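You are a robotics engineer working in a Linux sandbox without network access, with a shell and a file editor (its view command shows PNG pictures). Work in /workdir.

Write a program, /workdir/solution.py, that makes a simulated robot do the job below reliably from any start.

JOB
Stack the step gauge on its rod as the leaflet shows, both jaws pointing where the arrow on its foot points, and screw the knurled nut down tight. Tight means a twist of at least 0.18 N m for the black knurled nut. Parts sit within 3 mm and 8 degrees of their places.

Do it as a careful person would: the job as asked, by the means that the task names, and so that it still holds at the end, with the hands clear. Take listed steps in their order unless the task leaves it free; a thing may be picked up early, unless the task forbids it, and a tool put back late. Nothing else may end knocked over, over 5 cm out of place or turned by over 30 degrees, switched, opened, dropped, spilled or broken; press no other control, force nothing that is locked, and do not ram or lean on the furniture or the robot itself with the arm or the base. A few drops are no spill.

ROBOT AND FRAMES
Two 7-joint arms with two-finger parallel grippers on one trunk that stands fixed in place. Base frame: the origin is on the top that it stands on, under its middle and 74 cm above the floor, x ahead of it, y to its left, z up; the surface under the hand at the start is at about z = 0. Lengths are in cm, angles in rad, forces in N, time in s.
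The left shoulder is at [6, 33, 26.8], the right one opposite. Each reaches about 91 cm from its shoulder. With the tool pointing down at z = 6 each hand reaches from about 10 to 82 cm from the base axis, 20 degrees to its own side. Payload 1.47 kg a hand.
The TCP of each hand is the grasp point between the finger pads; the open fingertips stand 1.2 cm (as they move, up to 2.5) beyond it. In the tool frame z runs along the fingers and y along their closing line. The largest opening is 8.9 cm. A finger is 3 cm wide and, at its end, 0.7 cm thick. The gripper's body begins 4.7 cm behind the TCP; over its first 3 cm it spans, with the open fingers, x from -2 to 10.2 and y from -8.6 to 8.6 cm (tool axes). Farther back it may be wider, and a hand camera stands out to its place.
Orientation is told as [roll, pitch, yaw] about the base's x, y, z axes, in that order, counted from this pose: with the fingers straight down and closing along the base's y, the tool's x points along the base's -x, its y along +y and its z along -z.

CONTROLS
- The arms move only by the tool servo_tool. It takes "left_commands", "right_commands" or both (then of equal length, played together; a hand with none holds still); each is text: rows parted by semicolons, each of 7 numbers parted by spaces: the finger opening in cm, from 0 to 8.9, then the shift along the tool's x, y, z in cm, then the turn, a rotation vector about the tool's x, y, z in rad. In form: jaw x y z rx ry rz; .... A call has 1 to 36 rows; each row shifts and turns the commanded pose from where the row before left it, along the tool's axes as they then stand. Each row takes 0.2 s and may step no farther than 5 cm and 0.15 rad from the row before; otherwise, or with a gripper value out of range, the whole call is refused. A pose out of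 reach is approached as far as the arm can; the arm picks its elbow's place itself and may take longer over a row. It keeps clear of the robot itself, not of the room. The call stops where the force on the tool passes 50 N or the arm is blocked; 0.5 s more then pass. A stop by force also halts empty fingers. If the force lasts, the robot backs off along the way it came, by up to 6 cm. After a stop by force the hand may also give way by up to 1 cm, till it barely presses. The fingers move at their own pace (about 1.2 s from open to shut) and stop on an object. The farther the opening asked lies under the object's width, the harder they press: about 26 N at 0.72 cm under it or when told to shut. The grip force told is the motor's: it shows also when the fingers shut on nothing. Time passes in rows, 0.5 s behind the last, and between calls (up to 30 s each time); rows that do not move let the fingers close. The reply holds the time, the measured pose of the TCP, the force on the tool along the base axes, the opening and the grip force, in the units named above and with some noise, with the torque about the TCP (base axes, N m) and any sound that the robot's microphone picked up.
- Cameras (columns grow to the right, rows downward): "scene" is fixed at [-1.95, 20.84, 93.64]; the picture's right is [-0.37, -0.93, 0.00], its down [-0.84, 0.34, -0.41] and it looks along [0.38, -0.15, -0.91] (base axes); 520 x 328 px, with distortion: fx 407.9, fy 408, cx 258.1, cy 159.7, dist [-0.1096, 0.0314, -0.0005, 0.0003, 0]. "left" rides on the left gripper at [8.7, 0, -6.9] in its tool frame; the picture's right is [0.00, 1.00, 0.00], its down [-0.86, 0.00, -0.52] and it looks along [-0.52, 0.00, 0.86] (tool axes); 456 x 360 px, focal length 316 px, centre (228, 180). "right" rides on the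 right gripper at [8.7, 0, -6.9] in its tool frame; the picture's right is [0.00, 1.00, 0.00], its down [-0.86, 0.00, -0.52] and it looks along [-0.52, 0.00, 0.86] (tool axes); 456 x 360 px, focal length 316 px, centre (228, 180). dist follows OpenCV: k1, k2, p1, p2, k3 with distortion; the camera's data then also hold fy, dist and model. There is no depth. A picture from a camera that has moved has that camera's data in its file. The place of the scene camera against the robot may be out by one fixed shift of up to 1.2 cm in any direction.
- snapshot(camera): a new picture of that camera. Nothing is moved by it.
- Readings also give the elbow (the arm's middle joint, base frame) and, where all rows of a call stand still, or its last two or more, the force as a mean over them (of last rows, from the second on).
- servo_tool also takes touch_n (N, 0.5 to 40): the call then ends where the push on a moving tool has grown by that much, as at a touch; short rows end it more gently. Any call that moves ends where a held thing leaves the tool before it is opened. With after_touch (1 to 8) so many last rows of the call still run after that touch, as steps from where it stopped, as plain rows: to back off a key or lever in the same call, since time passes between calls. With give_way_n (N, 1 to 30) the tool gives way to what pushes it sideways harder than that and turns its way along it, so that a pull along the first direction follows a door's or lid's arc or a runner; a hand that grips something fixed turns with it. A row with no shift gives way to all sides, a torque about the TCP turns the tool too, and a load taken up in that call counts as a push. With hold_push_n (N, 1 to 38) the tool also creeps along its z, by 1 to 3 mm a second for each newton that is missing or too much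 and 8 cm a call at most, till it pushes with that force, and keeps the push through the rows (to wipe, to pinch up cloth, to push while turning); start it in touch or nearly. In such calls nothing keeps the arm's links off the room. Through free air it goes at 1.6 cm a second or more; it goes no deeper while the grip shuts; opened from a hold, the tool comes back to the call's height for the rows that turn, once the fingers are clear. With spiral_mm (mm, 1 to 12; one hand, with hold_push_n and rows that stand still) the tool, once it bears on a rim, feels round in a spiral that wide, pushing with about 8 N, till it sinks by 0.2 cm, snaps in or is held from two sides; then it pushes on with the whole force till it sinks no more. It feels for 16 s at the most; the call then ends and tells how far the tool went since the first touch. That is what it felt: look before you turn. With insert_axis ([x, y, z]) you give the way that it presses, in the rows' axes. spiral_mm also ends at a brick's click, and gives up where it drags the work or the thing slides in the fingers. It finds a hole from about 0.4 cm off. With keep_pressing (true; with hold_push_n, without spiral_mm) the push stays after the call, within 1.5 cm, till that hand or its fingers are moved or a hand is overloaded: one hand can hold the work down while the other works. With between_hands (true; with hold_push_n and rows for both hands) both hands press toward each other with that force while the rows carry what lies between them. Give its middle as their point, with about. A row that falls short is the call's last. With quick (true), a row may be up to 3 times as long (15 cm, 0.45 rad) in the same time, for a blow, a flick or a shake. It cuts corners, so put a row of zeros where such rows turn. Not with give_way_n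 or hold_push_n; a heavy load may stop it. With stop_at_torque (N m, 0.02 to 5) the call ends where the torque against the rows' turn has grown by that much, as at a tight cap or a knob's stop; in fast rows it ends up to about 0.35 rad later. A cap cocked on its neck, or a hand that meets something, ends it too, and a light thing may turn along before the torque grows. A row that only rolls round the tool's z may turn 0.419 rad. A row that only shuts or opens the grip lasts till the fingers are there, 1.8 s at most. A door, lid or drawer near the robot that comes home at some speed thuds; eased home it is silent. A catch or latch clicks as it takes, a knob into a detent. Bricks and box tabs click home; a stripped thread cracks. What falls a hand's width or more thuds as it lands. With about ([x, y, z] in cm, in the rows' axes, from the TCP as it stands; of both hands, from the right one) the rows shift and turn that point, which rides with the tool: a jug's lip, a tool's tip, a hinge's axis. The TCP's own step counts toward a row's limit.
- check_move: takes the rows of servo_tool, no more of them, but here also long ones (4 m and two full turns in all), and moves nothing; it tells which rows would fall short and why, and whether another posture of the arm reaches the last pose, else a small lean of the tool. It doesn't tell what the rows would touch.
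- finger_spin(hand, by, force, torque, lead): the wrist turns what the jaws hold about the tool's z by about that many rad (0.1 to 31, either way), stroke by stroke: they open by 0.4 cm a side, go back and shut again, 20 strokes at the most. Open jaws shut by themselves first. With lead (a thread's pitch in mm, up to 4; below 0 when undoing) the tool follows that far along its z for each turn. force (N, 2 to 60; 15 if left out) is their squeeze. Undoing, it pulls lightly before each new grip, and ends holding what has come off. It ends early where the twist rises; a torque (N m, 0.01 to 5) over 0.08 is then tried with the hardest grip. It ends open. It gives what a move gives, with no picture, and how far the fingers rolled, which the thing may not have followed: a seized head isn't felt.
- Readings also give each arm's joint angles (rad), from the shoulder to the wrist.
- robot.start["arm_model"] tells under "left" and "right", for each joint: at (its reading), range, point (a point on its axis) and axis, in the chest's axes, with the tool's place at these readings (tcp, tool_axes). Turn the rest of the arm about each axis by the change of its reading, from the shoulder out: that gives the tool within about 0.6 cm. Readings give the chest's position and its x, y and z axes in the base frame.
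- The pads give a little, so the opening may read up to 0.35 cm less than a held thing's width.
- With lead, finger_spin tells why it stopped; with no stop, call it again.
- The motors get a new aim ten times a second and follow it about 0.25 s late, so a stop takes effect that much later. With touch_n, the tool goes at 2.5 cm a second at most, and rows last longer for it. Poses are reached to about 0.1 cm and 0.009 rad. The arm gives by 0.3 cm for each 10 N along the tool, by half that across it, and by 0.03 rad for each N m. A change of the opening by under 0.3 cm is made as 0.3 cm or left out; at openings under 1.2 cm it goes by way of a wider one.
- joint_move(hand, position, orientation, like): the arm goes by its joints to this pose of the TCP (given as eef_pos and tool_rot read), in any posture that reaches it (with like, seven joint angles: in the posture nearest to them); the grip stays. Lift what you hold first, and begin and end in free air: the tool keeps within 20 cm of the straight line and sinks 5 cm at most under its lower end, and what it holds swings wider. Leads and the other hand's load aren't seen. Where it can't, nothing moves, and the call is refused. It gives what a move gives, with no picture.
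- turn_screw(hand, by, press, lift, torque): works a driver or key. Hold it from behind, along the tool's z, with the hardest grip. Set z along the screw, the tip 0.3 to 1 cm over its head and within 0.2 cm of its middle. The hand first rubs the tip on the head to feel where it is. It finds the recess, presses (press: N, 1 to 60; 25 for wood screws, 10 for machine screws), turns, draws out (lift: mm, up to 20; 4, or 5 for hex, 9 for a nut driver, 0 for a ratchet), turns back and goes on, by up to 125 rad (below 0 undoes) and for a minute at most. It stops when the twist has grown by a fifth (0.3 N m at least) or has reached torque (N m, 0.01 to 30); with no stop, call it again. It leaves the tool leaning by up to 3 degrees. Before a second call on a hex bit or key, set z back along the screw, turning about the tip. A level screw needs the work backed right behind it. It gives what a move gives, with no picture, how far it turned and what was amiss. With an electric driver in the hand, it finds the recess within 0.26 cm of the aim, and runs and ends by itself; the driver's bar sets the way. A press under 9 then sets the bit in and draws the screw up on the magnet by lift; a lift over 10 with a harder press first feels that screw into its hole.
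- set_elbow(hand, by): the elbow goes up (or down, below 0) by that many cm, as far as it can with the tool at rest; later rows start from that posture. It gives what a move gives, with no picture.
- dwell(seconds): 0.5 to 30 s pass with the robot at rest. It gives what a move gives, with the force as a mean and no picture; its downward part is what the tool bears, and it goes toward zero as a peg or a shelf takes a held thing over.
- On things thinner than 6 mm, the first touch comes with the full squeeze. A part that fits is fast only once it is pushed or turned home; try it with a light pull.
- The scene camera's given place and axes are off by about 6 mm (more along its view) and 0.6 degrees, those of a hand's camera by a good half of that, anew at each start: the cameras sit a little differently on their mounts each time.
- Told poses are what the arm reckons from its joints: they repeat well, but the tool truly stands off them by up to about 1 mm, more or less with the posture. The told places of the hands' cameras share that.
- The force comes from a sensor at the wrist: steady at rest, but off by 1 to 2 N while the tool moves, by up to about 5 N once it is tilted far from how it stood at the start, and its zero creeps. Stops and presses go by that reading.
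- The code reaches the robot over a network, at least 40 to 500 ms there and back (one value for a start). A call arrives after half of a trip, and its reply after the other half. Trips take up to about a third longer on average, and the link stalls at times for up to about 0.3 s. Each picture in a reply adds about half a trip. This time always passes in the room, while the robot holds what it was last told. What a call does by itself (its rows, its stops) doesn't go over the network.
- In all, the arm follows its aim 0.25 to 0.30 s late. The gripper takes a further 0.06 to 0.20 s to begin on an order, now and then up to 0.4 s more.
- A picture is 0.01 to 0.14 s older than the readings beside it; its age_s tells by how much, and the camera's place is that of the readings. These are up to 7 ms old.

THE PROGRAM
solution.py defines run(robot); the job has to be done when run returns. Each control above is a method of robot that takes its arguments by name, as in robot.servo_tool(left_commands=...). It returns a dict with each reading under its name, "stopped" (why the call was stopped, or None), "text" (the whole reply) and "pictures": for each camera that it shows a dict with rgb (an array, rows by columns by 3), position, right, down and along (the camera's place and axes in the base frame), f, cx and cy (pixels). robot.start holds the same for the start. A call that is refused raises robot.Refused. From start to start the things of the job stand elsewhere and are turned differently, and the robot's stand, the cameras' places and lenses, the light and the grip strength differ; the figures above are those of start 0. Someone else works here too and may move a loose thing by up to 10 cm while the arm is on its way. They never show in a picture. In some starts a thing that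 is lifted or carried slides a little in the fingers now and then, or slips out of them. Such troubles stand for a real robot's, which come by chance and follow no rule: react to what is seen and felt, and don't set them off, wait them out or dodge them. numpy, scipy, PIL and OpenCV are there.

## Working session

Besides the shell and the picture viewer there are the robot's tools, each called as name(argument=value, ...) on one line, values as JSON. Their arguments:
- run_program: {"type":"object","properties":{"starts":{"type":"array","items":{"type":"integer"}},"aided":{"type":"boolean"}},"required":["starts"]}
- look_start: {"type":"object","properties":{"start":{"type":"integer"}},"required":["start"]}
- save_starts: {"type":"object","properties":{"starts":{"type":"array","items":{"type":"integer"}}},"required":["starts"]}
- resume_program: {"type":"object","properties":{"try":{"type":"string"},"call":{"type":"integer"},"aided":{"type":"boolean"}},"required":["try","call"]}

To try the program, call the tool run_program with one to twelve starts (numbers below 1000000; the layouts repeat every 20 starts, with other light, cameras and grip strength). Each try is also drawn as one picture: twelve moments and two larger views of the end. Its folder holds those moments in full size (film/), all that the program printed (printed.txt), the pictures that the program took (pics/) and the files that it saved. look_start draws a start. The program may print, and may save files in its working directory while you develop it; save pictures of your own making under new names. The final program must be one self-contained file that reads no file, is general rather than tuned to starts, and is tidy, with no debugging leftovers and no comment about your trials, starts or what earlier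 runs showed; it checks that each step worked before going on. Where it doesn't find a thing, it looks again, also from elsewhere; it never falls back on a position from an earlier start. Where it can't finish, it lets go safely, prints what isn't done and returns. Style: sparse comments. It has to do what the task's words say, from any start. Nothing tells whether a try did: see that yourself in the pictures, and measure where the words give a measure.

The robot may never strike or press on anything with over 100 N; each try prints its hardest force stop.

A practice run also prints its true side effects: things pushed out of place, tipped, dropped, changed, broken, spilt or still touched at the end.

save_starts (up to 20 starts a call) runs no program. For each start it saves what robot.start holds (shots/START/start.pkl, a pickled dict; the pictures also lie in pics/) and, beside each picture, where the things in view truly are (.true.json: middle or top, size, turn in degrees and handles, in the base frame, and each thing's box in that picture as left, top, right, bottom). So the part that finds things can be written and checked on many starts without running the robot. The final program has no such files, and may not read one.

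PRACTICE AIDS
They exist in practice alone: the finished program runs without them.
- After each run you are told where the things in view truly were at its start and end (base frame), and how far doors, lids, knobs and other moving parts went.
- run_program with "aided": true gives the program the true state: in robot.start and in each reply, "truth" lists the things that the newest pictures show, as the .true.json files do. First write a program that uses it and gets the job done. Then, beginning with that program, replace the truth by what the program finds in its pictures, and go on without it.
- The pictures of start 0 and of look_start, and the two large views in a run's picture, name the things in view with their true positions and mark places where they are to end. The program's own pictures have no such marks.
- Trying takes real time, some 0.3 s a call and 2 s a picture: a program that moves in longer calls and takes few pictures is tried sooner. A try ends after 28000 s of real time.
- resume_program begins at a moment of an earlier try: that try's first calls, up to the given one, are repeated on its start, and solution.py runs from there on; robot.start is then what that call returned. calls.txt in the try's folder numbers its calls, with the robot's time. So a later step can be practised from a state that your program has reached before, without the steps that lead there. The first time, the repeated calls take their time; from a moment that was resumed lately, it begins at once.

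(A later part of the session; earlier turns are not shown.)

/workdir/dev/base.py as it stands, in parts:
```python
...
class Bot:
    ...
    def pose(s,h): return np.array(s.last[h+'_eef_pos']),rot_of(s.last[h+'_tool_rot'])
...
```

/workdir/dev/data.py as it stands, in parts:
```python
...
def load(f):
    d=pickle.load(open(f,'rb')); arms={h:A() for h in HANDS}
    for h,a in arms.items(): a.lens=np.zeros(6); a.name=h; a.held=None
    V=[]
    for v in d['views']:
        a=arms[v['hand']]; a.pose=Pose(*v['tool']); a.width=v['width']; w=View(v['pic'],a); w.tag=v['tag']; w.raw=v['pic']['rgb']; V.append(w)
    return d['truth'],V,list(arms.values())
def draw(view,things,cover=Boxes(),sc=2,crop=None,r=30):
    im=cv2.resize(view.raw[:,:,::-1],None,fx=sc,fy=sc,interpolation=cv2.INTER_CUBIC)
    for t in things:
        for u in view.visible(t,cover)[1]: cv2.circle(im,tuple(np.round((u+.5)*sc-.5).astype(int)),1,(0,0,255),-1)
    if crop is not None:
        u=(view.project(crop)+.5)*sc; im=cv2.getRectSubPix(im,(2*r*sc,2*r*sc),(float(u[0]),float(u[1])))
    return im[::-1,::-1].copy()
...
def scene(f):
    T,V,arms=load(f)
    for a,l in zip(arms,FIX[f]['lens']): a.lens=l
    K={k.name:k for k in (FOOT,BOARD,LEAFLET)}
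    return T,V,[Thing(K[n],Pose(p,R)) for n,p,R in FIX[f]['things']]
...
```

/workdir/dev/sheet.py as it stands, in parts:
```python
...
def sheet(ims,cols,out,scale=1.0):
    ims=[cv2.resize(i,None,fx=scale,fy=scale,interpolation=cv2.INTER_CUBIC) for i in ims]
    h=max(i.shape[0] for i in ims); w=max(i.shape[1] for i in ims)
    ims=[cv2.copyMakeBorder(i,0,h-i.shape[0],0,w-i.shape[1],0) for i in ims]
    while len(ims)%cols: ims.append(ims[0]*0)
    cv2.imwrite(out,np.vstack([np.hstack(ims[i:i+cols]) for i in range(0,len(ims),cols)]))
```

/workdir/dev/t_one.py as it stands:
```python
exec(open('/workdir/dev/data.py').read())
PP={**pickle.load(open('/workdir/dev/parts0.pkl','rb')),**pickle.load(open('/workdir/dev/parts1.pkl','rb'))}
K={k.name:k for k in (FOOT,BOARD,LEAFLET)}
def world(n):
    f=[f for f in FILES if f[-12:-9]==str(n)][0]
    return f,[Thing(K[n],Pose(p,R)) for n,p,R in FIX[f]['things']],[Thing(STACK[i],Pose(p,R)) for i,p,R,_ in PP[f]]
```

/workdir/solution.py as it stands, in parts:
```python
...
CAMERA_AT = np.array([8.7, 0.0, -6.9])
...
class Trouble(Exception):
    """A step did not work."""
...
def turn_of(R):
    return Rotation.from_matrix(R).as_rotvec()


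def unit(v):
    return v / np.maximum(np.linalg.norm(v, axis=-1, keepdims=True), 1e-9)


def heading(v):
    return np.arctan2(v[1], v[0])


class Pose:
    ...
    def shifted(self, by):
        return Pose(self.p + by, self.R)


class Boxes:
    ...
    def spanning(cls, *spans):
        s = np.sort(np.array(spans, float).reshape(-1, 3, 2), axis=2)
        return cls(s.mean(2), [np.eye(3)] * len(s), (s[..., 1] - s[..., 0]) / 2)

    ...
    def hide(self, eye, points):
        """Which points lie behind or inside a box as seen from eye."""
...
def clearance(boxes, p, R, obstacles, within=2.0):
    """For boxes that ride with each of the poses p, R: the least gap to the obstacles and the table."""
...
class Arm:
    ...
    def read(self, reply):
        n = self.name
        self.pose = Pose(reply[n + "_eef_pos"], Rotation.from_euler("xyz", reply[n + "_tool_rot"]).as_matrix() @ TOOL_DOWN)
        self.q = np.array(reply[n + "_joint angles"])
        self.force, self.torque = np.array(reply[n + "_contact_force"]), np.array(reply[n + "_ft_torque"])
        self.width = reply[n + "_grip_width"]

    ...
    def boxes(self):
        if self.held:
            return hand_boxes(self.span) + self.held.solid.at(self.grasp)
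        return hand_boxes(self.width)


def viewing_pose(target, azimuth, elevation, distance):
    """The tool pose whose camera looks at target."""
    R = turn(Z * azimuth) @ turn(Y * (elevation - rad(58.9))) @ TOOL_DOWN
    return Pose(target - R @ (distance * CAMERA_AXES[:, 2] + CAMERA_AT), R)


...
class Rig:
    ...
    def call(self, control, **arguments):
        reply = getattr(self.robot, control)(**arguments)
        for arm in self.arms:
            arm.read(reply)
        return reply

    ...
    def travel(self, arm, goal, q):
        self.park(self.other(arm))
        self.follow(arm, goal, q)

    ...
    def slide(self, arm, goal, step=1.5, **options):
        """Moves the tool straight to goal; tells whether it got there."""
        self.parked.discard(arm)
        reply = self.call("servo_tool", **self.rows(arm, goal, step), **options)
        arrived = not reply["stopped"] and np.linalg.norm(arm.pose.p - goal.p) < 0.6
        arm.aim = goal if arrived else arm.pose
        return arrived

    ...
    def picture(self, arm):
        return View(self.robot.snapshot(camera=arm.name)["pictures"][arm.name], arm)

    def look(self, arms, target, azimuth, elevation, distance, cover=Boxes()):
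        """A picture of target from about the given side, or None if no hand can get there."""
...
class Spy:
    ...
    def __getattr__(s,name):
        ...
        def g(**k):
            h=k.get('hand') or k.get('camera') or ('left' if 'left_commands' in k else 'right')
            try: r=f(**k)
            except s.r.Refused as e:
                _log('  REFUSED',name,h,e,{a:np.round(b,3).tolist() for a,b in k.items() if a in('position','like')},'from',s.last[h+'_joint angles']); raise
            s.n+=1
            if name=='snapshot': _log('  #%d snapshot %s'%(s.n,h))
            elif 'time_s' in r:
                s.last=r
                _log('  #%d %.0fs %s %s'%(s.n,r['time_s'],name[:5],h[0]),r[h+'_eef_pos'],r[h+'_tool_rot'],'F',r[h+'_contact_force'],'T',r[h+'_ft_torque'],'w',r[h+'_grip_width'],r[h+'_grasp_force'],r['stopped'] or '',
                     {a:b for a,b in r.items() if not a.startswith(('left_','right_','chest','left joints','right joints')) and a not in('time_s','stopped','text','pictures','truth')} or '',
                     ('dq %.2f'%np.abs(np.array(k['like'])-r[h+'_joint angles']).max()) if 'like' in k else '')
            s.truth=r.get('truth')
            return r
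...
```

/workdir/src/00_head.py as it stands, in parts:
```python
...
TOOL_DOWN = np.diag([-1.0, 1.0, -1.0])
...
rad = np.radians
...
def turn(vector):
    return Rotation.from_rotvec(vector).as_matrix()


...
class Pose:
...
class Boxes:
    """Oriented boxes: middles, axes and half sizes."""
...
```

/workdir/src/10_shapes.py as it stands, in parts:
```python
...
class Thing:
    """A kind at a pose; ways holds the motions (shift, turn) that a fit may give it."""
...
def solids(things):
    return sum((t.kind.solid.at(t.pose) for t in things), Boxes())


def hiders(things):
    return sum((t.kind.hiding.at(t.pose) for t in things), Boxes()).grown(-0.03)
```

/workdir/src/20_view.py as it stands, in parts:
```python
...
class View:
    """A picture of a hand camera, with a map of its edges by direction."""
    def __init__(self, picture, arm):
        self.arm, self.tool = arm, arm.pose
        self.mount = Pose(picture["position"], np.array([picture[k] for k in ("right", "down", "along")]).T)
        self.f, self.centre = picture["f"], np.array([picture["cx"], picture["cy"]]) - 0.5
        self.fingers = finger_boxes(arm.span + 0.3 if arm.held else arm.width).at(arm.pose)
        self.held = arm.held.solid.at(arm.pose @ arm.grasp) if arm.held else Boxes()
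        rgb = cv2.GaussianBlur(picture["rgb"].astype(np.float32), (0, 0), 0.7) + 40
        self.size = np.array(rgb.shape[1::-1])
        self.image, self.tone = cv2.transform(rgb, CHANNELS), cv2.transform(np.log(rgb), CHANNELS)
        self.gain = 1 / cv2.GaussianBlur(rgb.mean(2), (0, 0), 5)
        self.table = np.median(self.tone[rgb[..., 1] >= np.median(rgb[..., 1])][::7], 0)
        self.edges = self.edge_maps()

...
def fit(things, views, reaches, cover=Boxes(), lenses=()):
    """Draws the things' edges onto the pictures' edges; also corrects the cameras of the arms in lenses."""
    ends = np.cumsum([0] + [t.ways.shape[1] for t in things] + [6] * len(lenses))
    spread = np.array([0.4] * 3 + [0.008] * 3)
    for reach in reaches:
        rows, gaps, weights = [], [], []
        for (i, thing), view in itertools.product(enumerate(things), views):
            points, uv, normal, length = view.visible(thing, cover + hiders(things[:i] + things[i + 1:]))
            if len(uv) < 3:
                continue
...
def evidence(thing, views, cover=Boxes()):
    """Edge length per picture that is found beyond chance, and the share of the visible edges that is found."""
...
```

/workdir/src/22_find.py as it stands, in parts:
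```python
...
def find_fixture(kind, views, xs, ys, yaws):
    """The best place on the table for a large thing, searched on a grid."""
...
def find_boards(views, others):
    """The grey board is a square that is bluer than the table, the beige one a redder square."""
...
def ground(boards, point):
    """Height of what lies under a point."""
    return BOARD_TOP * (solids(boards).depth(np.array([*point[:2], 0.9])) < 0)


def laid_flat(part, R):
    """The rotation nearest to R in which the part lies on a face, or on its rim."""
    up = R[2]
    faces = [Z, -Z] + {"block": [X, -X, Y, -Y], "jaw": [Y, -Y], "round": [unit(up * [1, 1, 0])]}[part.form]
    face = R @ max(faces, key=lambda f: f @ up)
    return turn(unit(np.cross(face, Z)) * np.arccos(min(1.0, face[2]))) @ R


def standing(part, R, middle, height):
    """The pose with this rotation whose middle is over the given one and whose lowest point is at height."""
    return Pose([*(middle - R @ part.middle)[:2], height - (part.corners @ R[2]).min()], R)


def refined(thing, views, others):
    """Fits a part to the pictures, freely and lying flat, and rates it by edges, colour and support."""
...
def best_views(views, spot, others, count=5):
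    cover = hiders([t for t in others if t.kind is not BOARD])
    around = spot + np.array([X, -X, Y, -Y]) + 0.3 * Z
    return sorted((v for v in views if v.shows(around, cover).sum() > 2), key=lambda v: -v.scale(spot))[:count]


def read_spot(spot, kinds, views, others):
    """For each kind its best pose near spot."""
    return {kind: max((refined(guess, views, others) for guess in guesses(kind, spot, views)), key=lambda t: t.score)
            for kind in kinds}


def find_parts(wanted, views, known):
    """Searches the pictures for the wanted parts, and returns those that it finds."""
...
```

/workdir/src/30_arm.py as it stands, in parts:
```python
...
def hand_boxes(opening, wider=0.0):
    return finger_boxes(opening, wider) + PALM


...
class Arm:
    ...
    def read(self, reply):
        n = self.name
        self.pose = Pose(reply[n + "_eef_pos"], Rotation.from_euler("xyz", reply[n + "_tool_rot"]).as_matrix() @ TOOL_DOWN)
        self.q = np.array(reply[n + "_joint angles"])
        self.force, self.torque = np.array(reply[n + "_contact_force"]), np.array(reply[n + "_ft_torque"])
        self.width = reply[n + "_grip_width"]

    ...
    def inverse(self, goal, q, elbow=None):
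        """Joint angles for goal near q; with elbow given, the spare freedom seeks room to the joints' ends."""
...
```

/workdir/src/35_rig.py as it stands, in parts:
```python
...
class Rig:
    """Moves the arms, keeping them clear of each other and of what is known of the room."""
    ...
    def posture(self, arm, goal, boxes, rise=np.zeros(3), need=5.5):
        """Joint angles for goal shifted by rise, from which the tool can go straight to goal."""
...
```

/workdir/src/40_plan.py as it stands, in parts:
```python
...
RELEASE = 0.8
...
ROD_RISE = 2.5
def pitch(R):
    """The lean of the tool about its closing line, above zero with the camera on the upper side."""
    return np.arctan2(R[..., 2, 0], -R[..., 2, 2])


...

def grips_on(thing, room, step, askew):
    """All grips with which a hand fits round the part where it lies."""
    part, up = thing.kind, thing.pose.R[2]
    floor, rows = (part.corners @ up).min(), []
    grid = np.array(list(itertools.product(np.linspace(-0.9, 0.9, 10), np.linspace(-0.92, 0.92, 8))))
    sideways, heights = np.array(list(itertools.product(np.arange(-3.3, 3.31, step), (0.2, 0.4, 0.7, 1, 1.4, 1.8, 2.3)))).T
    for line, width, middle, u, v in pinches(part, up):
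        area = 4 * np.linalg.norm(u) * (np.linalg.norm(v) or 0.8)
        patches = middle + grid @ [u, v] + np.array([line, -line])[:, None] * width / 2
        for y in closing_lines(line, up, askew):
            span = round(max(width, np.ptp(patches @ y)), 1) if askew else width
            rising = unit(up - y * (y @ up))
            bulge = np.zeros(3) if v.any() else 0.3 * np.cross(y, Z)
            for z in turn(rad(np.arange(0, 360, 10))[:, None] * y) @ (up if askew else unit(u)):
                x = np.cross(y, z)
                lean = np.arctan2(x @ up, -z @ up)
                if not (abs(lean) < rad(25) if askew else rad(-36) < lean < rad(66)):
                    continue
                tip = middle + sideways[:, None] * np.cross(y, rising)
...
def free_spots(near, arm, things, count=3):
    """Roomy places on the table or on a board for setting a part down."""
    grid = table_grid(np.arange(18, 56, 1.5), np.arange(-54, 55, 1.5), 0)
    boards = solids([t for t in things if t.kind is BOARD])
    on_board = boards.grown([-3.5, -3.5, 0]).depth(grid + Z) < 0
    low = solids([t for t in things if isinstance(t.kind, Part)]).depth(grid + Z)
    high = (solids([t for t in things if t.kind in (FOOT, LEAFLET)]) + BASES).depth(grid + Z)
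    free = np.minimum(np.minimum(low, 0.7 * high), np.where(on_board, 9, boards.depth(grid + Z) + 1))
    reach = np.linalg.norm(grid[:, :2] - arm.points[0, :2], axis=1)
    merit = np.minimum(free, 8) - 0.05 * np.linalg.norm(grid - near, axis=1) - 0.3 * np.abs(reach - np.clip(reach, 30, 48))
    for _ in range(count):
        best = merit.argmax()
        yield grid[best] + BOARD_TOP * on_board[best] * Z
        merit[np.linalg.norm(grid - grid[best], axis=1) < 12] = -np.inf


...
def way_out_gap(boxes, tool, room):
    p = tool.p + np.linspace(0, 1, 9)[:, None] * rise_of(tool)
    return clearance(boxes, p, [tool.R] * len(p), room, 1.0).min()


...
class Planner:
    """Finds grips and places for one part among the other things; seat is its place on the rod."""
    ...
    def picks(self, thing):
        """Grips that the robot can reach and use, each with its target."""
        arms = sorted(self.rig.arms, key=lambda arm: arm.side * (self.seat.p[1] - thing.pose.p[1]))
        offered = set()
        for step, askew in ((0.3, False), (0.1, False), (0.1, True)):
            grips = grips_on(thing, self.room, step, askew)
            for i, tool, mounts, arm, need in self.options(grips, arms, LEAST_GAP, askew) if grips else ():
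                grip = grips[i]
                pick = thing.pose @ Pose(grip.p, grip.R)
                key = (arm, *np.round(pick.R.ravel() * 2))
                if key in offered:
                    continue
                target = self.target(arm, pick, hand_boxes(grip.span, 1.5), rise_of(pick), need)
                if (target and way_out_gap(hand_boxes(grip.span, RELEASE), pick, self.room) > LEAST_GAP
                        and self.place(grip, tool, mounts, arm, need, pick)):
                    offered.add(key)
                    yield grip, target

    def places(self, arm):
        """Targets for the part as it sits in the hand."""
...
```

```bash
cd /workdir && export OMP_NUM_THREADS=1 OPENBLAS_NUM_THREADS=1; python3 - <<'E'
exec(open('/workdir/dev/t_one.py').read())
f,th,loose=world(106)
T,V,_=scene(f)
j=[t for t in loose if t.kind is JAW][0]; print(j.pose.p,j.pose.R[:,0],th[3].pose.inverse()(j.pose([[0,0,0],[-5.2,0,0]])))
vs=best_views(V,j.middle,th,4)
sheet([draw(v,[j],sc=2,crop=j.middle,r=110) for v in vs],4,'v/a.png')
class R_: pass
f,th,loose=world(101); r=R_(); r.start=pickle.load(open(f,'rb'))['start']
print([t.pose.p for t in th]); rig=Rig(r,lambda:solids(th))
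t=[t for t in loose if t.kind is NUT][0]; print(t.pose.p,t.pose.R[:,2])
for a in rig.arms: print(list(free_spots(t.pose.p,a,th)))
E
```

```text
[46.89 -9.79  0.5 ] [-0.07 -1.   -0.  ] [[29.14  6.35  0.5 ]
 [23.94  6.43  0.5 ]]
[array([26.71, 11.4 ,  0.  ]), array([23.64, 27.37,  0.  ]), array([26.69, -7.37,  0.  ]), array([42.75,  1.36,  0.  ])]
[17.21 -5.62  1.39] [-0.97  0.25 -0.  ]
[array([22.5, -6. ,  1.8]), array([39. , 34.5,  0. ]), array([51., 36.,  0.])]
[array([22.5, -6. ,  1.8]), array([ 34.5, -24. ,   0. ]), array([ 36., -36.,   0.])]
```

View /workdir/v/a.png

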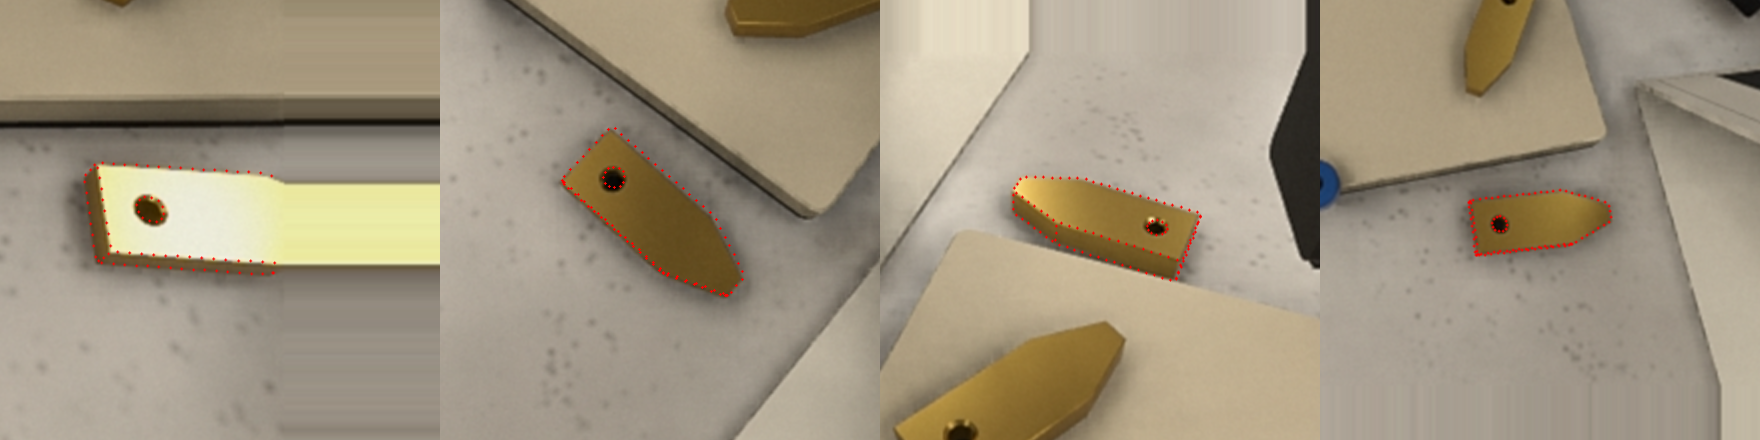

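```bash
cd /workdir && export OMP_NUM_THREADS=1 OPENBLAS_NUM_THREADS=1; cat > /tmp/m.py <<'E'
exec(open('/workdir/dev/t_one.py').read())
class R_: pass
f,th,loose=world(101); r=R_(); r.start=pickle.load(open(f,'rb'))['start']
rig=Rig(r,lambda:Boxes()); arm=rig.arms[1]
for lean in ([-30,-10],[0,60])[int(sys.argv[1])]:
    print('lean',lean,'cols y',list(range(-54,7,10)))
    for x in (22,30,38,46,54):
        row=[]
        for y in range(-54,7,10):
            row.append(''.join('x' if rig.posture(arm,Pose([x,y,3],turn(Z*yaw)@TOOL_DOWN@turn(Y*rad(lean))),hand_boxes(3),6*Z) is not None else '.' for yaw in rad(np.arange(0,360,45))))
        print(x,' '.join(row))
E
python3 /tmp/m.py 0 > /tmp/a0.txt & python3 /tmp/m.py 1 > /tmp/a1.txt; wait; cat /tmp/a0.txt /tmp/a1.txt
```

```text
lean -30 cols y [-54, -44, -34, -24, -14, -4, 6]
22 .xxxxx.. ..xxx... ....x... ....xx.. ...xxxx. ...xxxx. ..xxxxx.
30 xxxxxxx. ..xxxx.. ..xxxx.. ...xxxx. ...xxxxx x.xxxxxx xxxxxxxx
38 xxxxxxxx .xxxxxx. ..xxxxx. ..xxxxxx xxxxxxxx xxxxxxxx xxxxxxxx
46 xxxxxxxx xxxxxxxx .xxxxxxx xxxxxxxx xxxxxxxx xxxxxxxx xxxxxxxx
54 xxxxxxxx xxxxxxxx xxxxxxxx xxxxxxxx xxxxxxxx xxxxxxxx xxxx..xx
lean -10 cols y [-54, -44, -34, -24, -14, -4, 6]
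22 ..xxx... ........ ........ ........ .....xx. .xxxxxx. ..xxxxxx
30 xxxxxxxx ..xxxx.. ........ ....xx.. ..xxxxxx xxxxxxxx xxxxxxxx
38 xxxxxxxx xxxxxxxx xxxxxxxx xxxxxxxx xxxxxxxx x.xxxxxx xxxxxxxx
46 xxxxxxxx xxxxxxxx xxxxxxxx xxxxxxxx xxxxxxxx xxxxxxxx xxxxxxxx
54 xxxxxxxx xxxxxxxx xxxxxxxx xxxxxxxx xxxxxxxx xxxxxxxx xxxxxxxx
lean 0 cols y [-54, -44, -34, -24, -14, -4, 6]
22 ........ ........ ........ ........ ........ .xxxxxxx .xxxxxxx
30 xxxxxxxx x....... ........ .x...... xxxxxxxx xxxxxxxx xxxxxxxx
38 xxxxxxxx xxxxxxxx xxxxxxxx xxxxxxxx xxxxxxxx xxxxxxxx xxxxxxxx
46 xxxxxxxx xxxxxxxx xxxxxxxx xxxxxxxx xxxxxxxx xxxxxxxx xxxxxxxx
54 xxxxxxxx xxxxxxxx xxxxxxxx xxxxxxxx xxxxxxxx xxxxxxxx xxxxxxxx
lean 60 cols y [-54, -44, -34, -24, -14, -4, 6]
22 xx...xxx xx....xx xx.....x xxx....x xxx....x xxx....x xxx...xx
30 xx...xxx xx...xxx xxx...xx xxx...xx xxx....x xxx...xx xxx...xx
38 xxx..xxx xxx..xxx xxx...xx xxxx..xx xxxx..xx xxxx.xxx x.xxxxxx
46 xxxxxxxx xxx..xxx xxxx.xxx xxxx.xxx xxxx.xxx x.xxxxxx ...xxxxx
54 .xxxxxx. .xxxxxxx .xxxxxxx .xxxxxxx ..xxxxxx ..xxxxxx ...xxxxx
```

```bash
cd /workdir && python3 - <<'E'
p='/workdir/src/40_plan.py'; s=open(p).read()
s=s.replace("np.clip(reach, 30, 48))","np.clip(reach, 38, 50))")
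s=s.replace("def grips_on(thing, room, step, askew):","def grips_on(thing, room, step, askew, spared):")
s=s.replace('''    """All grips with which a hand fits round the part where it lies."""''','''    """All grips with which a hand fits round the part where it lies, opened less than usual by spared."""''')
s=s.replace("span = round(max(width, np.ptp(patches @ y)), 1) if askew else width","span = (round(max(width, np.ptp(patches @ y)), 1) if askew else width) - spared")
s=s.replace("""        for step, askew in ((0.3, False), (0.1, False), (0.1, True)):
            grips = grips_on(thing, self.room, step, askew)""","""        for step, askew, spared in ((0.3, False, 0), (0.1, False, 0), (0.1, True, 0), (0.1, False, 0.35), (0.1, True, 0.35)):
            grips = grips_on(thing, self.room, step, askew, spared)""")
open(p,'w').write(s)
p='/workdir/src/20_view.py'; s=open(p).read()
open(p,'w').write(s)
E
cat > src/50_job.py <<'E'


# The job

UNSEEN = Boxes.spanning([12, 70, -60, 60, 0, 16], [42, 80, -50, 50, 0, 27])
SQUEEZE = 0.8
TIGHT = 0.27


class Missing(Trouble):
    """A thing is not where it was last seen."""


def ways_of(shifts, turns=()):
    return np.array([[*s, 0, 0, 0] for s in shifts] + [[0, 0, 0, *t] for t in turns], float).T


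class Job:
    def __init__(self, robot):
        self.rig = Rig(robot, lambda: solids(self.things()) if self.fixtures else UNSEEN)
        self.foot, self.fixtures, self.loose, self.done = None, [], [], 0

    def seat(self, index):
        below = sum(part.height for part in STACK[:index])
        return self.foot.pose @ Pose([0, 0, PLATE_TOP + below + STACK[index].height / 2])

    def stack(self):
        return [Thing(STACK[i], self.seat(i)) for i in range(self.done)]

    def things(self, but=None):
        return [t for t in self.fixtures + self.stack() + self.loose if t is not but]

    def arms_for(self, point):
        return sorted(self.rig.arms, key=lambda arm: -arm.side * point[1])

    # Looking

    def round_about(self, point, turns, elevation, distance):
        arms = self.arms_for(point)
        azimuth = heading(point - arms[0].points[0])
        views = (self.rig.look(arms, point, azimuth + arms[0].side * k, rad(elevation), distance) for k in turns)
        return list(filter(None, views))

    def find_fixtures(self):
        views = []
        for x, azimuth in ((34, 0.0), (30, 0.7), (38, -0.7)):
            views += filter(None, (self.rig.look([arm], np.array([x, arm.side * 16, 0]), azimuth * arm.side, rad(78), 52)
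                                   for arm in self.rig.arms[::-1]))
            if not views:
                continue
            foot = find_fixture(FOOT, views, np.arange(12, 48), np.arange(-26, 27), rad(np.arange(0, 360, 6)))
            leaflet = find_fixture(LEAFLET, views, np.arange(32, 58), np.arange(-28, 29), rad(np.arange(-110, -69, 2)))
            boards = find_boards(views, [foot, leaflet])
            _log('fixtures', [round(t.score, 1) for t in (foot, leaflet, *boards)])  #D
            if foot.score > 10 and leaflet.score > 20 and min(b.score for b in boards) > 0.6:
                self.foot, self.fixtures = foot, [foot, leaflet, *boards]
                return views
        raise Trouble("the foot, the leaflet and the boards were not all found")

    def survey(self, wanted):
        """Finds the foot, the boards, the leaflet and the wanted parts anew."""
        views = self.find_fixtures()
        boards, near = self.fixtures[2:], []
        for arm, board in zip(self.arms_for(boards[0].pose.p), boards):
            views += self.round_about(board.pose.p + Z, (-0.8, 0.8, 2.35, -2.35), 66, 34)
            near += filter(None, (self.rig.look([arm], self.foot.pose.p + 8 * Z, heading(self.foot.pose.R[:, 1]) + k,
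                                                rad(52), 24) for k in (-0.8, 0.8)))
        fit([self.foot, *boards], views + near, (10, 8, 6, 4, 3, 2, 2), hiders(self.stack()), self.rig.arms)
        _log('lens', [a.lens for a in self.rig.arms]); _cmp('survey', self.foot)  #D
        self.loose = find_parts(wanted, views, self.fixtures + self.stack())
        for t in self.loose: _cmp('survey', t)  #D

    def inspect(self, thing):
        """Looks at a loose part closely from two sides, corrects its pose and returns the pictures."""
        others, spot = self.things(thing), np.array([*thing.middle[:2], BOARD_TOP])
        arms, cover, views = self.arms_for(spot), hiders(others), []
        points, easy = thing.pose(thing.kind.edges[:, :3]), heading(spot - arms[0].points[0]) + arms[0].side * 1.57

        def badness(azimuth):
            eye = viewing_pose(spot, azimuth, rad(60), 17)(CAMERA_AT)
            return cover.hide(eye, points).mean() + 0.06 * abs(abs(azimuth - easy) - 0.8)

        for azimuth in sorted(easy + np.arange(-3, 5) * np.pi / 4, key=badness):
            if len(views) < 2 and all(np.cos(heading(v.eye.R[:, 2]) - azimuth) < 0.5 for v in views):
                views += filter(None, [self.rig.look(arms, spot, azimuth, rad(60), 17, cover)])
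        if not views:
            raise Trouble(f"no camera gets near the {thing.kind.name}")
        rivals = {t.kind for t in self.loose if (t.kind is JAW) == (thing.kind is JAW)}
        options = read_spot(spot, rivals, views, others)
        best = max(options.pop(thing.kind), refined(thing, views, others), key=lambda t: t.score)
        _cmp('inspect', best, len(views), {k.name[:5]: round(t.score, 1) for k, t in options.items()})  #D
        if best.score < max([2.0] + [t.score - 1.5 for t in options.values()]) or best.share < 0.42:
            raise Missing(f"the {thing.kind.name} is not where it was")
        thing.pose = best.pose
        return views

    def feel_held(self, arm):
        if arm.width < arm.opening + 0.25:
            part, arm.held = arm.held, None
            raise Missing(f"the {part.name} is not in the fingers")

    def see_held(self, arm):
        """Takes a picture and measures from it how the part sits in the fingers."""
        self.feel_held(arm)
        view, tool = self.rig.picture(arm), arm.pose
        view.held = Boxes()
        kept = Thing(arm.held, tool @ arm.grasp, ways_of([tool.R @ arm.slack, tool.R[:, 1]]))
        free = Thing(arm.held, kept.pose, ways_of(tool.R.T, [tool.R[:, 1]]))
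        _cmp('held prior', kept, frame=tool.R)  #D
        for thing in (kept, free):
            fit([thing], [view], (8, 6, 4, 3, 2, 1.5))
            thing.score, thing.share = evidence(thing, [view])
            _cmp('held fit', thing, 'rot %.1f' % np.degrees(turn_of(thing.pose.R @ (tool @ arm.grasp).R.T) @ tool.R[:, 1]), frame=tool.R)  #D
        _keep(view, arm)  #D
        best = free if free.score > kept.score + 1.0 else kept
        arm.grasp = tool.inverse() @ best.pose
        view.held = solids([best])
        return view

    # Handling

    def open_wide(self, arm):
        room = self.rig.obstacles()
        fitting = [w for w in (8.9, 7, 5) if clearance(hand_boxes(w), arm.pose.p, arm.pose.R, room)[0] > 0.6]
        self.rig.grip(arm, max(fitting + [arm.opening]))

    def pick(self, thing, views, grip, target):
        rig, arm, others = self.rig, target.arm, self.things(thing)
        room = solids(others)
        extra = max([RELEASE] + [e for e in (1.3, 1.9) if way_out_gap(hand_boxes(grip.span, e), target.tool, room) > 0.4])
        rig.grip(arm, grip.span + extra)
        rig.travel(arm, target.tool.shifted(target.rise), target.q)
        view = rig.picture(arm)
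        again = refined(thing, views + [view], others)
        _cmp('hover', again, evidence(again, [view], hiders(others)))  #D
        if evidence(again, [view], hiders(others))[1] < 0.3:
            raise Missing(f"the {thing.kind.name} is not where it was")
        thing.pose = again.pose
        tool = thing.pose @ Pose(grip.p, grip.R)
        above = tool.shifted(target.rise)
        rig.slide(arm, above)
        if not rig.slide(arm, tool, 0.4, touch_n=4) and np.linalg.norm(arm.pose.p - tool.p) > 0.25:
            rig.slide(arm, above)
            raise Trouble(f"the fingers met something on the way to the {thing.kind.name}")
        rig.grip(arm, grip.width - SQUEEZE)
        if arm.width < arm.opening + 0.25:
            rig.grip(arm, grip.span + extra)
            rig.slide(arm, above)
            raise Trouble(f"the fingers missed the {thing.kind.name}")
        self.loose.remove(thing)
        arm.held, arm.span = thing.kind, float(grip.width)
        arm.grasp = Pose(grip.p, grip.R).inverse().shifted((tool.p - arm.pose.p) @ arm.pose.R * [1, 0, 1])
        arm.slack = np.cross(Y, unit(target.rise) @ tool.R)
        rig.slide(arm, above, 1.0)

    def release(self, arm, rise):
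        self.rig.grip(arm, arm.span + RELEASE)
        arm.held = None
        self.rig.slide(arm, arm.aim.shifted(rise), 1.2)
        self.open_wide(arm)

    def lay(self, target):
        rig, arm, part = self.rig, target.arm, target.arm.held
        self.see_held(arm)
        low = target.tool.shifted(Z * (1.0 - clearance(arm.boxes(), target.tool.p, target.tool.R, Boxes(), 9)[0]
                                       + ground(self.fixtures[2:], (target.tool @ arm.grasp).p)))
        if rig.slide(arm, low, 0.5, touch_n=4):
            rig.slide(arm, low.shifted(-2.0 * Z), 0.07, touch_n=2.5)
        pose = arm.pose @ arm.grasp
        middle = pose(part.middle)
        self.loose.append(Thing(part, standing(part, laid_flat(part, pose.R), middle, ground(self.fixtures[2:], middle))))
        self.release(arm, target.rise)

    def mount(self, target):
        rig, arm, part = self.rig, target.arm, target.arm.held
        spin = self.seat(self.done).inverse() @ target.tool @ arm.grasp
        depth = ROD_TOP + part.height / 2 - self.seat(self.done).p[2]

        def tool_at(height):
            return (self.seat(self.done) @ spin @ arm.grasp.inverse()).shifted(height * Z)

        views = []
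        for height in (1.0, 0.6):
            views.append(self.see_held(arm))
            fit([self.foot], views, (6, 4, 3, 2, 1.5), hiders(self.stack()))
            _cmp('foot', self.foot, evidence(self.foot, views[-1:], hiders(self.stack())), frame=arm.pose.R)  #D
            rig.slide(arm, tool_at(depth + height), 0.5)
        _probe(rig, arm, self)  #D
        entered = rig.slide(arm, tool_at(depth - 0.5), 0.05, touch_n=3)
        _probe(rig, arm, self)  #D
        if not entered:
            rig.slide(arm, tool_at(depth + ROD_RISE))
            raise Trouble("not entered")
        if part is NUT:
            return _nut(self, arm, tool_at)  #D
        for h in np.linspace(depth - 0.5, 0.4, 4)[1:]:
            ok = rig.slide(arm, tool_at(h), 0.3, touch_n=8)
            _probe(rig, arm, self)  #D
        rig.slide(arm, tool_at(-0.5), 0.06, touch_n=4)
        _log('seated', arm.pose.p - tool_at(0).p); _probe(rig, arm, self)  #D
        self.done += 1
        self.release(arm, target.rise)

    def add(self, part):
        """Brings the next part onto the rod, by way of a free place where it has to be turned or gripped anew."""
        worst_lie, count = 2, self.done
        for _ in range(8):
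            try:
                if not any(t.kind is part for t in self.loose):
                    self.survey(STACK[self.done:])
                thing = min((t for t in self.loose if t.kind is part), key=lambda t: t.tilt, default=None)
                if thing is None:
                    raise Trouble(f"the {part.name} was not found")
                views = self.inspect(thing)
                planner = Planner(self.rig, part, self.things(thing), self.seat(self.done), worst_lie)
                for grip, target in planner.picks(thing):
                    try:
                        _log('pick', part.name, target.arm.name, 'lean %.0f' % np.degrees(pitch(target.tool.R)), grip.p, grip.width, grip.span)  #D
                        self.pick(thing, views, grip, target)
                        break
                    except Unreachable:
                        continue
                else:
                    raise Trouble(f"no grip on the {part.name} was found")
                arm = target.arm
                self.see_held(arm)
                for target in planner.places(arm):
                    try:
                        _log('place', target.mounts, 'lean %.0f' % np.degrees(pitch(target.tool.R)), target.tool.p)  #D
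                        self.rig.travel(arm, target.tool.shifted(target.rise), target.q)
                        break
                    except Unreachable:
                        continue
                if target.mounts:
                    return self.mount(target)
                self.lay(target)
                worst_lie = round(self.loose[-1].tilt / (np.pi / 2)) - 1
            except Missing as trouble:
                _log('MISSING', trouble)  #D
                self.loose = [t for t in self.loose if t.kind is not part]
        raise Trouble(f"the {part.name} could not be stacked")


def run(robot):
    robot = Spy(robot)  #D
    job = Job(robot)
    for arm in job.rig.arms:
        job.rig.slide(arm, Pose([*arm.pose.p[:2], 38], arm.pose.R), 3)
    try:
        for part in STACK:
            job.add(part)
    except Trouble as trouble:
        print("Not done:", trouble)
    _log('END', job.done, _tm.process_time())  #D
E
cat > dev/spy.py <<'E'
import pickle as _pk, time as _tm, builtins as _bi, traceback as _tb
_logf=open('log.txt','w',buffering=1)
def _log(*a): _bi.print(*a,file=_logf)
np.set_printoptions(precision=2,suppress=True,linewidth=220,legacy='1.25')
_S={}
class Spy:
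    def __init__(s,r): s.r=r; s.n=0; s.Refused=r.Refused; s.start=r.start; s.last=r.start; s.truth=r.start.get('truth'); _S['spy']=s
    def __getattr__(s,name):
        f=getattr(s.r,name)
        def g(**k):
            h=k.get('hand') or k.get('camera') or ('left' if 'left_commands' in k else 'right' if 'right_commands' in k else _S.get('h','right')); _S['h']=h
            try: r=f(**k)
            except s.r.Refused as e:
                _log('  REFUSED',name,h,e,{a:np.round(b,3).tolist() for a,b in k.items() if a in('position','like')},'from',s.last[h+'_joint angles']); raise
            s.n+=1
            if name=='snapshot': _log('  #%d snapshot %s'%(s.n,h))
            elif 'time_s' in r:
                s.last=r
                _log('  #%d %.0fs %s %s'%(s.n,r['time_s'],name[:5],h[0]),r[h+'_eef_pos'],r[h+'_tool_rot'],'F',r[h+'_contact_force'],'T',r[h+'_ft_torque'],'w',r[h+'_grip_width'],r[h+'_grasp_force'],r['stopped'] or '',
                     {a:b for a,b in r.items() if not a.startswith(('left_','right_','chest','left joints','right joints')) and a not in('time_s','stopped','text','pictures','truth')} or '',
                     ('dq %.2f'%np.abs(np.array(k['like'])-r[h+'_joint angles']).max()) if 'like' in k else '')
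            if r.get('truth'):
                names={t['name'] for t in r['truth']}
                s.truth=[t for t in (s.truth or []) if t['name'] not in names or ('jaw' in t['name'] and sum('jaw' in u['name'] for u in r['truth'])<2 and all(np.linalg.norm(np.subtract(t['centre'],u['centre']))>.05 for u in r['truth']))]+r['truth']
            return r
        return g
def _truth(kind,p):
    w={'30':'tall','20':'white','15':'short','10':'carbide'}.get(kind.name[:2],kind.name)
    c=[t for t in (_S['spy'].truth or []) if w in t['name']]
    return min(c,key=lambda t:np.linalg.norm(p-t['centre'])) if c else None
def _cmp(tag,t,*more,frame=np.eye(3)):
    p=t.pose([0,0,7.3]) if t.kind is FOOT else t.middle
    g=_truth(t.kind,p)
    if g is None: return _log(tag,t.kind.name[:7],p,'t%.0f'%np.degrees(t.tilt) if t.kind is not FOOT else '','score %.1f %.2f'%(t.score,t.share),*more)
    _log(tag,t.kind.name[:7],'err',(p-g['centre'])@frame,('t%.1f/%.1f'%(np.degrees(t.tilt),g['tilt'])) if t.kind is not FOOT else 'yaw %.2f t%.1f'%((np.degrees(heading(t.pose.R[:,0]))-g['yaw']+180)%360-180,g['tilt']),'score %.1f %.2f'%(t.score,t.share),*more)
def _keep(view,arm):
    _S.setdefault('held',[]).append(dict(pic=_S['pic'],kind=STACK.index(arm.held),hand=arm.name,tool=(arm.pose.p,arm.pose.R),grasp=(arm.grasp.p,arm.grasp.R),slack=arm.slack,span=arm.span,width=arm.width,lens=arm.lens,truth=_S['spy'].truth,n=_S['spy'].n))
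    _pk.dump(_S['held'],open('held.pkl','wb'))
_vi=View.__init__
def _vi2(s,p,a): _S['pic']=p; _vi(s,p,a)
View.__init__=_vi2
def _probe(rig,arm,job):
    r=rig.call('dwell',seconds=.5); _S['spy'].snapshot(camera=arm.name)
    g=_truth(arm.held,arm.pose.p); f=_truth(FOOT,arm.pose.p)
    if g: _log('probe F',arm.force,'T',arm.torque,'part-foot',np.subtract(g['centre'],f['centre'])-[0,0,-7.3]-job.foot.pose.R@(arm.held.middle),'tilt',g['tilt'],'foot',f['centre'],f['yaw'],f['tilt'])
def _nut(job,arm,tool_at):
    rig=job.rig
    for k in range(4):
        r=rig.call('finger_spin',hand=arm.name,by=6.3*(1+k),force=15,torque=.27,lead=1.0); _log(r['text']); _probe(rig,arm,job)
E
cat > dev/build.py <<'E'
import glob,sys,re
final='final' in sys.argv
s=''.join(open(f).read() for f in sorted(glob.glob('/workdir/src/*.py')))
if final: s=''.join(l for l in s.splitlines(True) if not l.rstrip().endswith('#D'))
else: s+='\n'+open('/workdir/dev/spy.py').read()+''.join('\n'+open(f).read() for f in sys.argv[1:])
compile(s,'solution.py','exec'); open('/workdir/solution.py','w').write(s); print(len(s.splitlines()),'lines')
E
python3 dev/build.py
```

```text
1474 lines
```

run_program(starts=[119,116,105,115], aided=true)

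```text
start 119: the program ran to its end; ended at 129 s after 58 calls; force stops 0; side effects: sg is still touched; picture: runs/009_start119/film.png
truly, at the start (base frame, cm): step gauge foot middle [35.5, -6.0, 7.3], turned 14.0 degrees; tall steel stacking block middle [33.6, 19.0, 3.3], turned -86.0 degrees; measuring jaw middle [38.1, -24.3, 2.3], turned -40.0 degrees; white ceramic stacking block middle [38.6, 14.7, 2.8], turned -26.0 degrees; grey carbide stacking block middle [23.5, 9.0, 0.5], turned 50.0 degrees; measuring jaw middle [32.3, -17.5, 2.3], turned 72.0 degrees; short steel stacking block middle [40.8, 6.8, 0.8], turned 165.0 degrees; blue thrust collar middle [40.0, -30.2, 2.3], turned 159.0 degrees; black knurled nut middle [25.7, -27.2, 2.6], turned 9.0 degrees; step gauge leaflet middle [58.0, -1.8, 13.3], turned -97.0 degrees; grey step gauge board middle [33.2, 17.4, 0.9], turned -97.0 degrees; beige step gauge board middle [32.9, -24.7, 0.9], turned -97.0 degrees
truly, at the end (base frame, cm): step gauge foot middle [35.5, -6.0, 7.3], turned 14.0 degrees; tall steel stacking block middle [35.6, -6.0, 18.7], turned -166.0 degrees; measuring jaw middle [38.1, -24.3, 2.3], turned -40.0 degrees; white ceramic stacking block middle [38.6, 14.7, 2.8], turned -26.0 degrees; grey carbide stacking block middle [23.5, 9.0, 0.5], turned 50.0 degrees; measuring jaw middle [32.3, -17.5, 2.3], turned 72.0 degrees; short steel stacking block middle [40.8, 6.8, 0.8], turned 165.0 degrees; blue thrust collar middle [40.0, -30.2, 2.3], turned 159.0 degrees; black knurled nut middle [25.7, -27.2, 2.6], turned 9.0 degrees; step gauge leaflet middle [58.0, -1.8, 13.3], turned -97.0 degrees; beige step gauge board middle [32.9, -24.7,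 0.9], turned -97.0 degrees; grey step gauge board middle [33.2, 17.4, 0.9], turned -97.0 degrees; yellow polishing cloth middle [10.0, -78.3, 1.9], its own corners [[4.5, -78.5, 0.1], [10.0, -86.5, 0.1], [15.1, -86.2, 0.5], [8.9, -64.4, 0.1]], 27% lying open
Not done: not entered

start 116: the program ran to its end; ended at 383 s after 183 calls; force stops 0; side effects: sg is still touched; picture: runs/009_start116/film.png
truly, at the start (base frame, cm): step gauge foot middle [27.9, -9.2, 7.3], turned 13.0 degrees; tall steel stacking block middle [26.5, 15.0, 3.3], turned -143.0 degrees; measuring jaw middle [38.4, -25.0, 2.3], turned 81.0 degrees; white ceramic stacking block middle [26.4, 23.5, 2.8], turned 159.0 degrees; grey carbide stacking block middle [35.8, 19.7, 2.3], turned -61.0 degrees; measuring jaw middle [23.9, -32.3, 2.3], turned 44.0 degrees; short steel stacking block middle [38.7, 12.4, 1.2], turned 178.0 degrees; blue thrust collar middle [41.7, -35.3, 0.5], turned 59.0 degrees; black knurled nut middle [31.8, -24.2, 2.6], turned 89.0 degrees; grey step gauge board middle [29.4, 16.0, 0.9], turned -118.0 degrees; step gauge leaflet middle [53.5, -16.2, 13.3], turned -85.0 degrees; beige step gauge board middle [31.4, -28.3, 0.9], turned -98.0 degrees
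truly, at the end (base frame, cm): step gauge foot middle [27.9, -9.2, 7.3], turned 13.0 degrees; measuring jaw middle [26.0, -9.7, 5.6], turned 13.0 degrees; white ceramic stacking block middle [28.0, -9.3, 18.1], turned 103.0 degrees; measuring jaw middle [41.9, -49.6, 0.5], turned 44.0 degrees; blue thrust collar middle [41.7, -35.3, 0.5], turned 59.0 degrees; black knurled nut middle [31.8, -24.2, 2.6], turned 89.0 degrees; beige step gauge board middle [31.4, -28.3, 0.9], turned -98.0 degrees; step gauge leaflet middle [53.5, -16.2, 13.3], turned -85.0 degrees; grey step gauge board middle [29.4, 16.0, 0.9], turned -118.0 degrees; yellow polishing cloth middle [5.0, -78.3, 1.9], its own corners [[-0.5, -78.5, 0.1], [5.0, -86.5, 0.1], [10.1, -86.2, 0.5], [3.9, -64.4, 0.1]], 27% lying open
Not done: not entered

start 105: the program ran to its end; ended at 122 s after 61 calls; force stops 0; side effects: sg is still touched; picture: runs/009_start105/film.png
truly, at the start (base frame, cm): step gauge foot middle [26.1, 4.4, 7.3], turned 124.0 degrees; tall steel stacking block middle [27.1, 26.3, 3.3], turned -26.0 degrees; measuring jaw middle [34.2, -26.6, 2.3], turned 70.0 degrees; white ceramic stacking block middle [25.8, 31.3, 2.8], turned 155.0 degrees; grey carbide stacking block middle [33.8, 28.1, 2.3], turned -8.0 degrees; measuring jaw middle [28.7, -11.5, 2.3], turned 146.0 degrees; short steel stacking block middle [39.4, 32.5, 2.6], turned 31.0 degrees; blue thrust collar middle [24.7, -22.3, 1.1], turned 86.0 degrees; black knurled nut middle [40.9, -25.1, 2.6], turned -57.0 degrees; beige step gauge board middle [35.1, -18.7, 0.9], turned -102.0 degrees; grey step gauge board middle [32.2, 26.6, 0.9], turned -84.0 degrees; step gauge leaflet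 middle [59.2, 7.9, 13.3], turned -94.0 degrees
truly, at the end (base frame, cm): step gauge foot middle [26.1, 4.4, 7.3], turned 124.0 degrees; tall steel stacking block middle [26.2, 4.5, 18.6], turned 34.0 degrees; measuring jaw middle [34.2, -26.6, 2.3], turned 70.0 degrees; white ceramic stacking block middle [25.8, 31.3, 2.8], turned 155.0 degrees; grey carbide stacking block middle [33.8, 28.1, 2.3], turned -8.0 degrees; measuring jaw middle [28.7, -11.5, 2.3], turned 146.0 degrees; short steel stacking block middle [39.4, 32.5, 2.6], turned 31.0 degrees; blue thrust collar middle [24.7, -22.3, 1.1], turned 86.0 degrees; black knurled nut middle [40.9, -25.1, 2.6], turned -57.0 degrees; grey step gauge board middle [32.2, 26.6, 0.9], turned -84.0 degrees; beige step gauge board middle [35.1, -18.7, 0.9], turned -102.0 degrees; step gauge leaflet middle [59.2, 7.9, 13.3], turned -94.0 degrees; yellow polishing cloth middle [10.0, -68.3, 1.9], its own corners [[4.5, -68.5, 0.1], [10.0, -76.5, 0.1], [15.1, -76.2, 0.5], [8.9, -54.4, 0.1]], 27% lying open
Not done: not entered

start 115: the program ran to its end; ended at 252 s after 109 calls; force stops 1, the hardest at 50 N; side effects: sg foot is still touched; picture: runs/009_start115/film.png
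truly, at the start (base frame, cm): step gauge foot middle [30.1, -0.2, 7.3], turned -90.0 degrees; tall steel stacking block middle [41.8, 24.9, 1.2], turned -146.0 degrees; measuring jaw middle [40.1, -22.0, 2.3], turned -48.0 degrees; white ceramic stacking block middle [23.3, 22.9, 2.8], turned -113.0 degrees; grey carbide stacking block middle [37.9, 11.5, 1.2], turned -143.0 degrees; measuring jaw middle [32.3, -14.2, 2.3], turned -150.0 degrees; short steel stacking block middle [32.9, 21.2, 2.6], turned -55.0 degrees; blue thrust collar middle [39.2, -27.9, 2.3], turned -136.0 degrees; black knurled nut middle [28.1, -31.2, 0.8], turned 112.0 degrees; step gauge leaflet middle [59.4, 0.3, 13.3], turned -89.0 degrees; grey step gauge board middle [31.4, 19.4, 0.9], turned -68.0 degrees; beige step gauge board middle [35.3, -23.9, 0.9], turned -113.0 degrees
truly, at the end (base frame, cm): 
Not done: the right arm fell short: stopped (right hand): the force on the tool passed its limit at 50 N (the readings are from after the stop); the commanded pose is now the measured one
```

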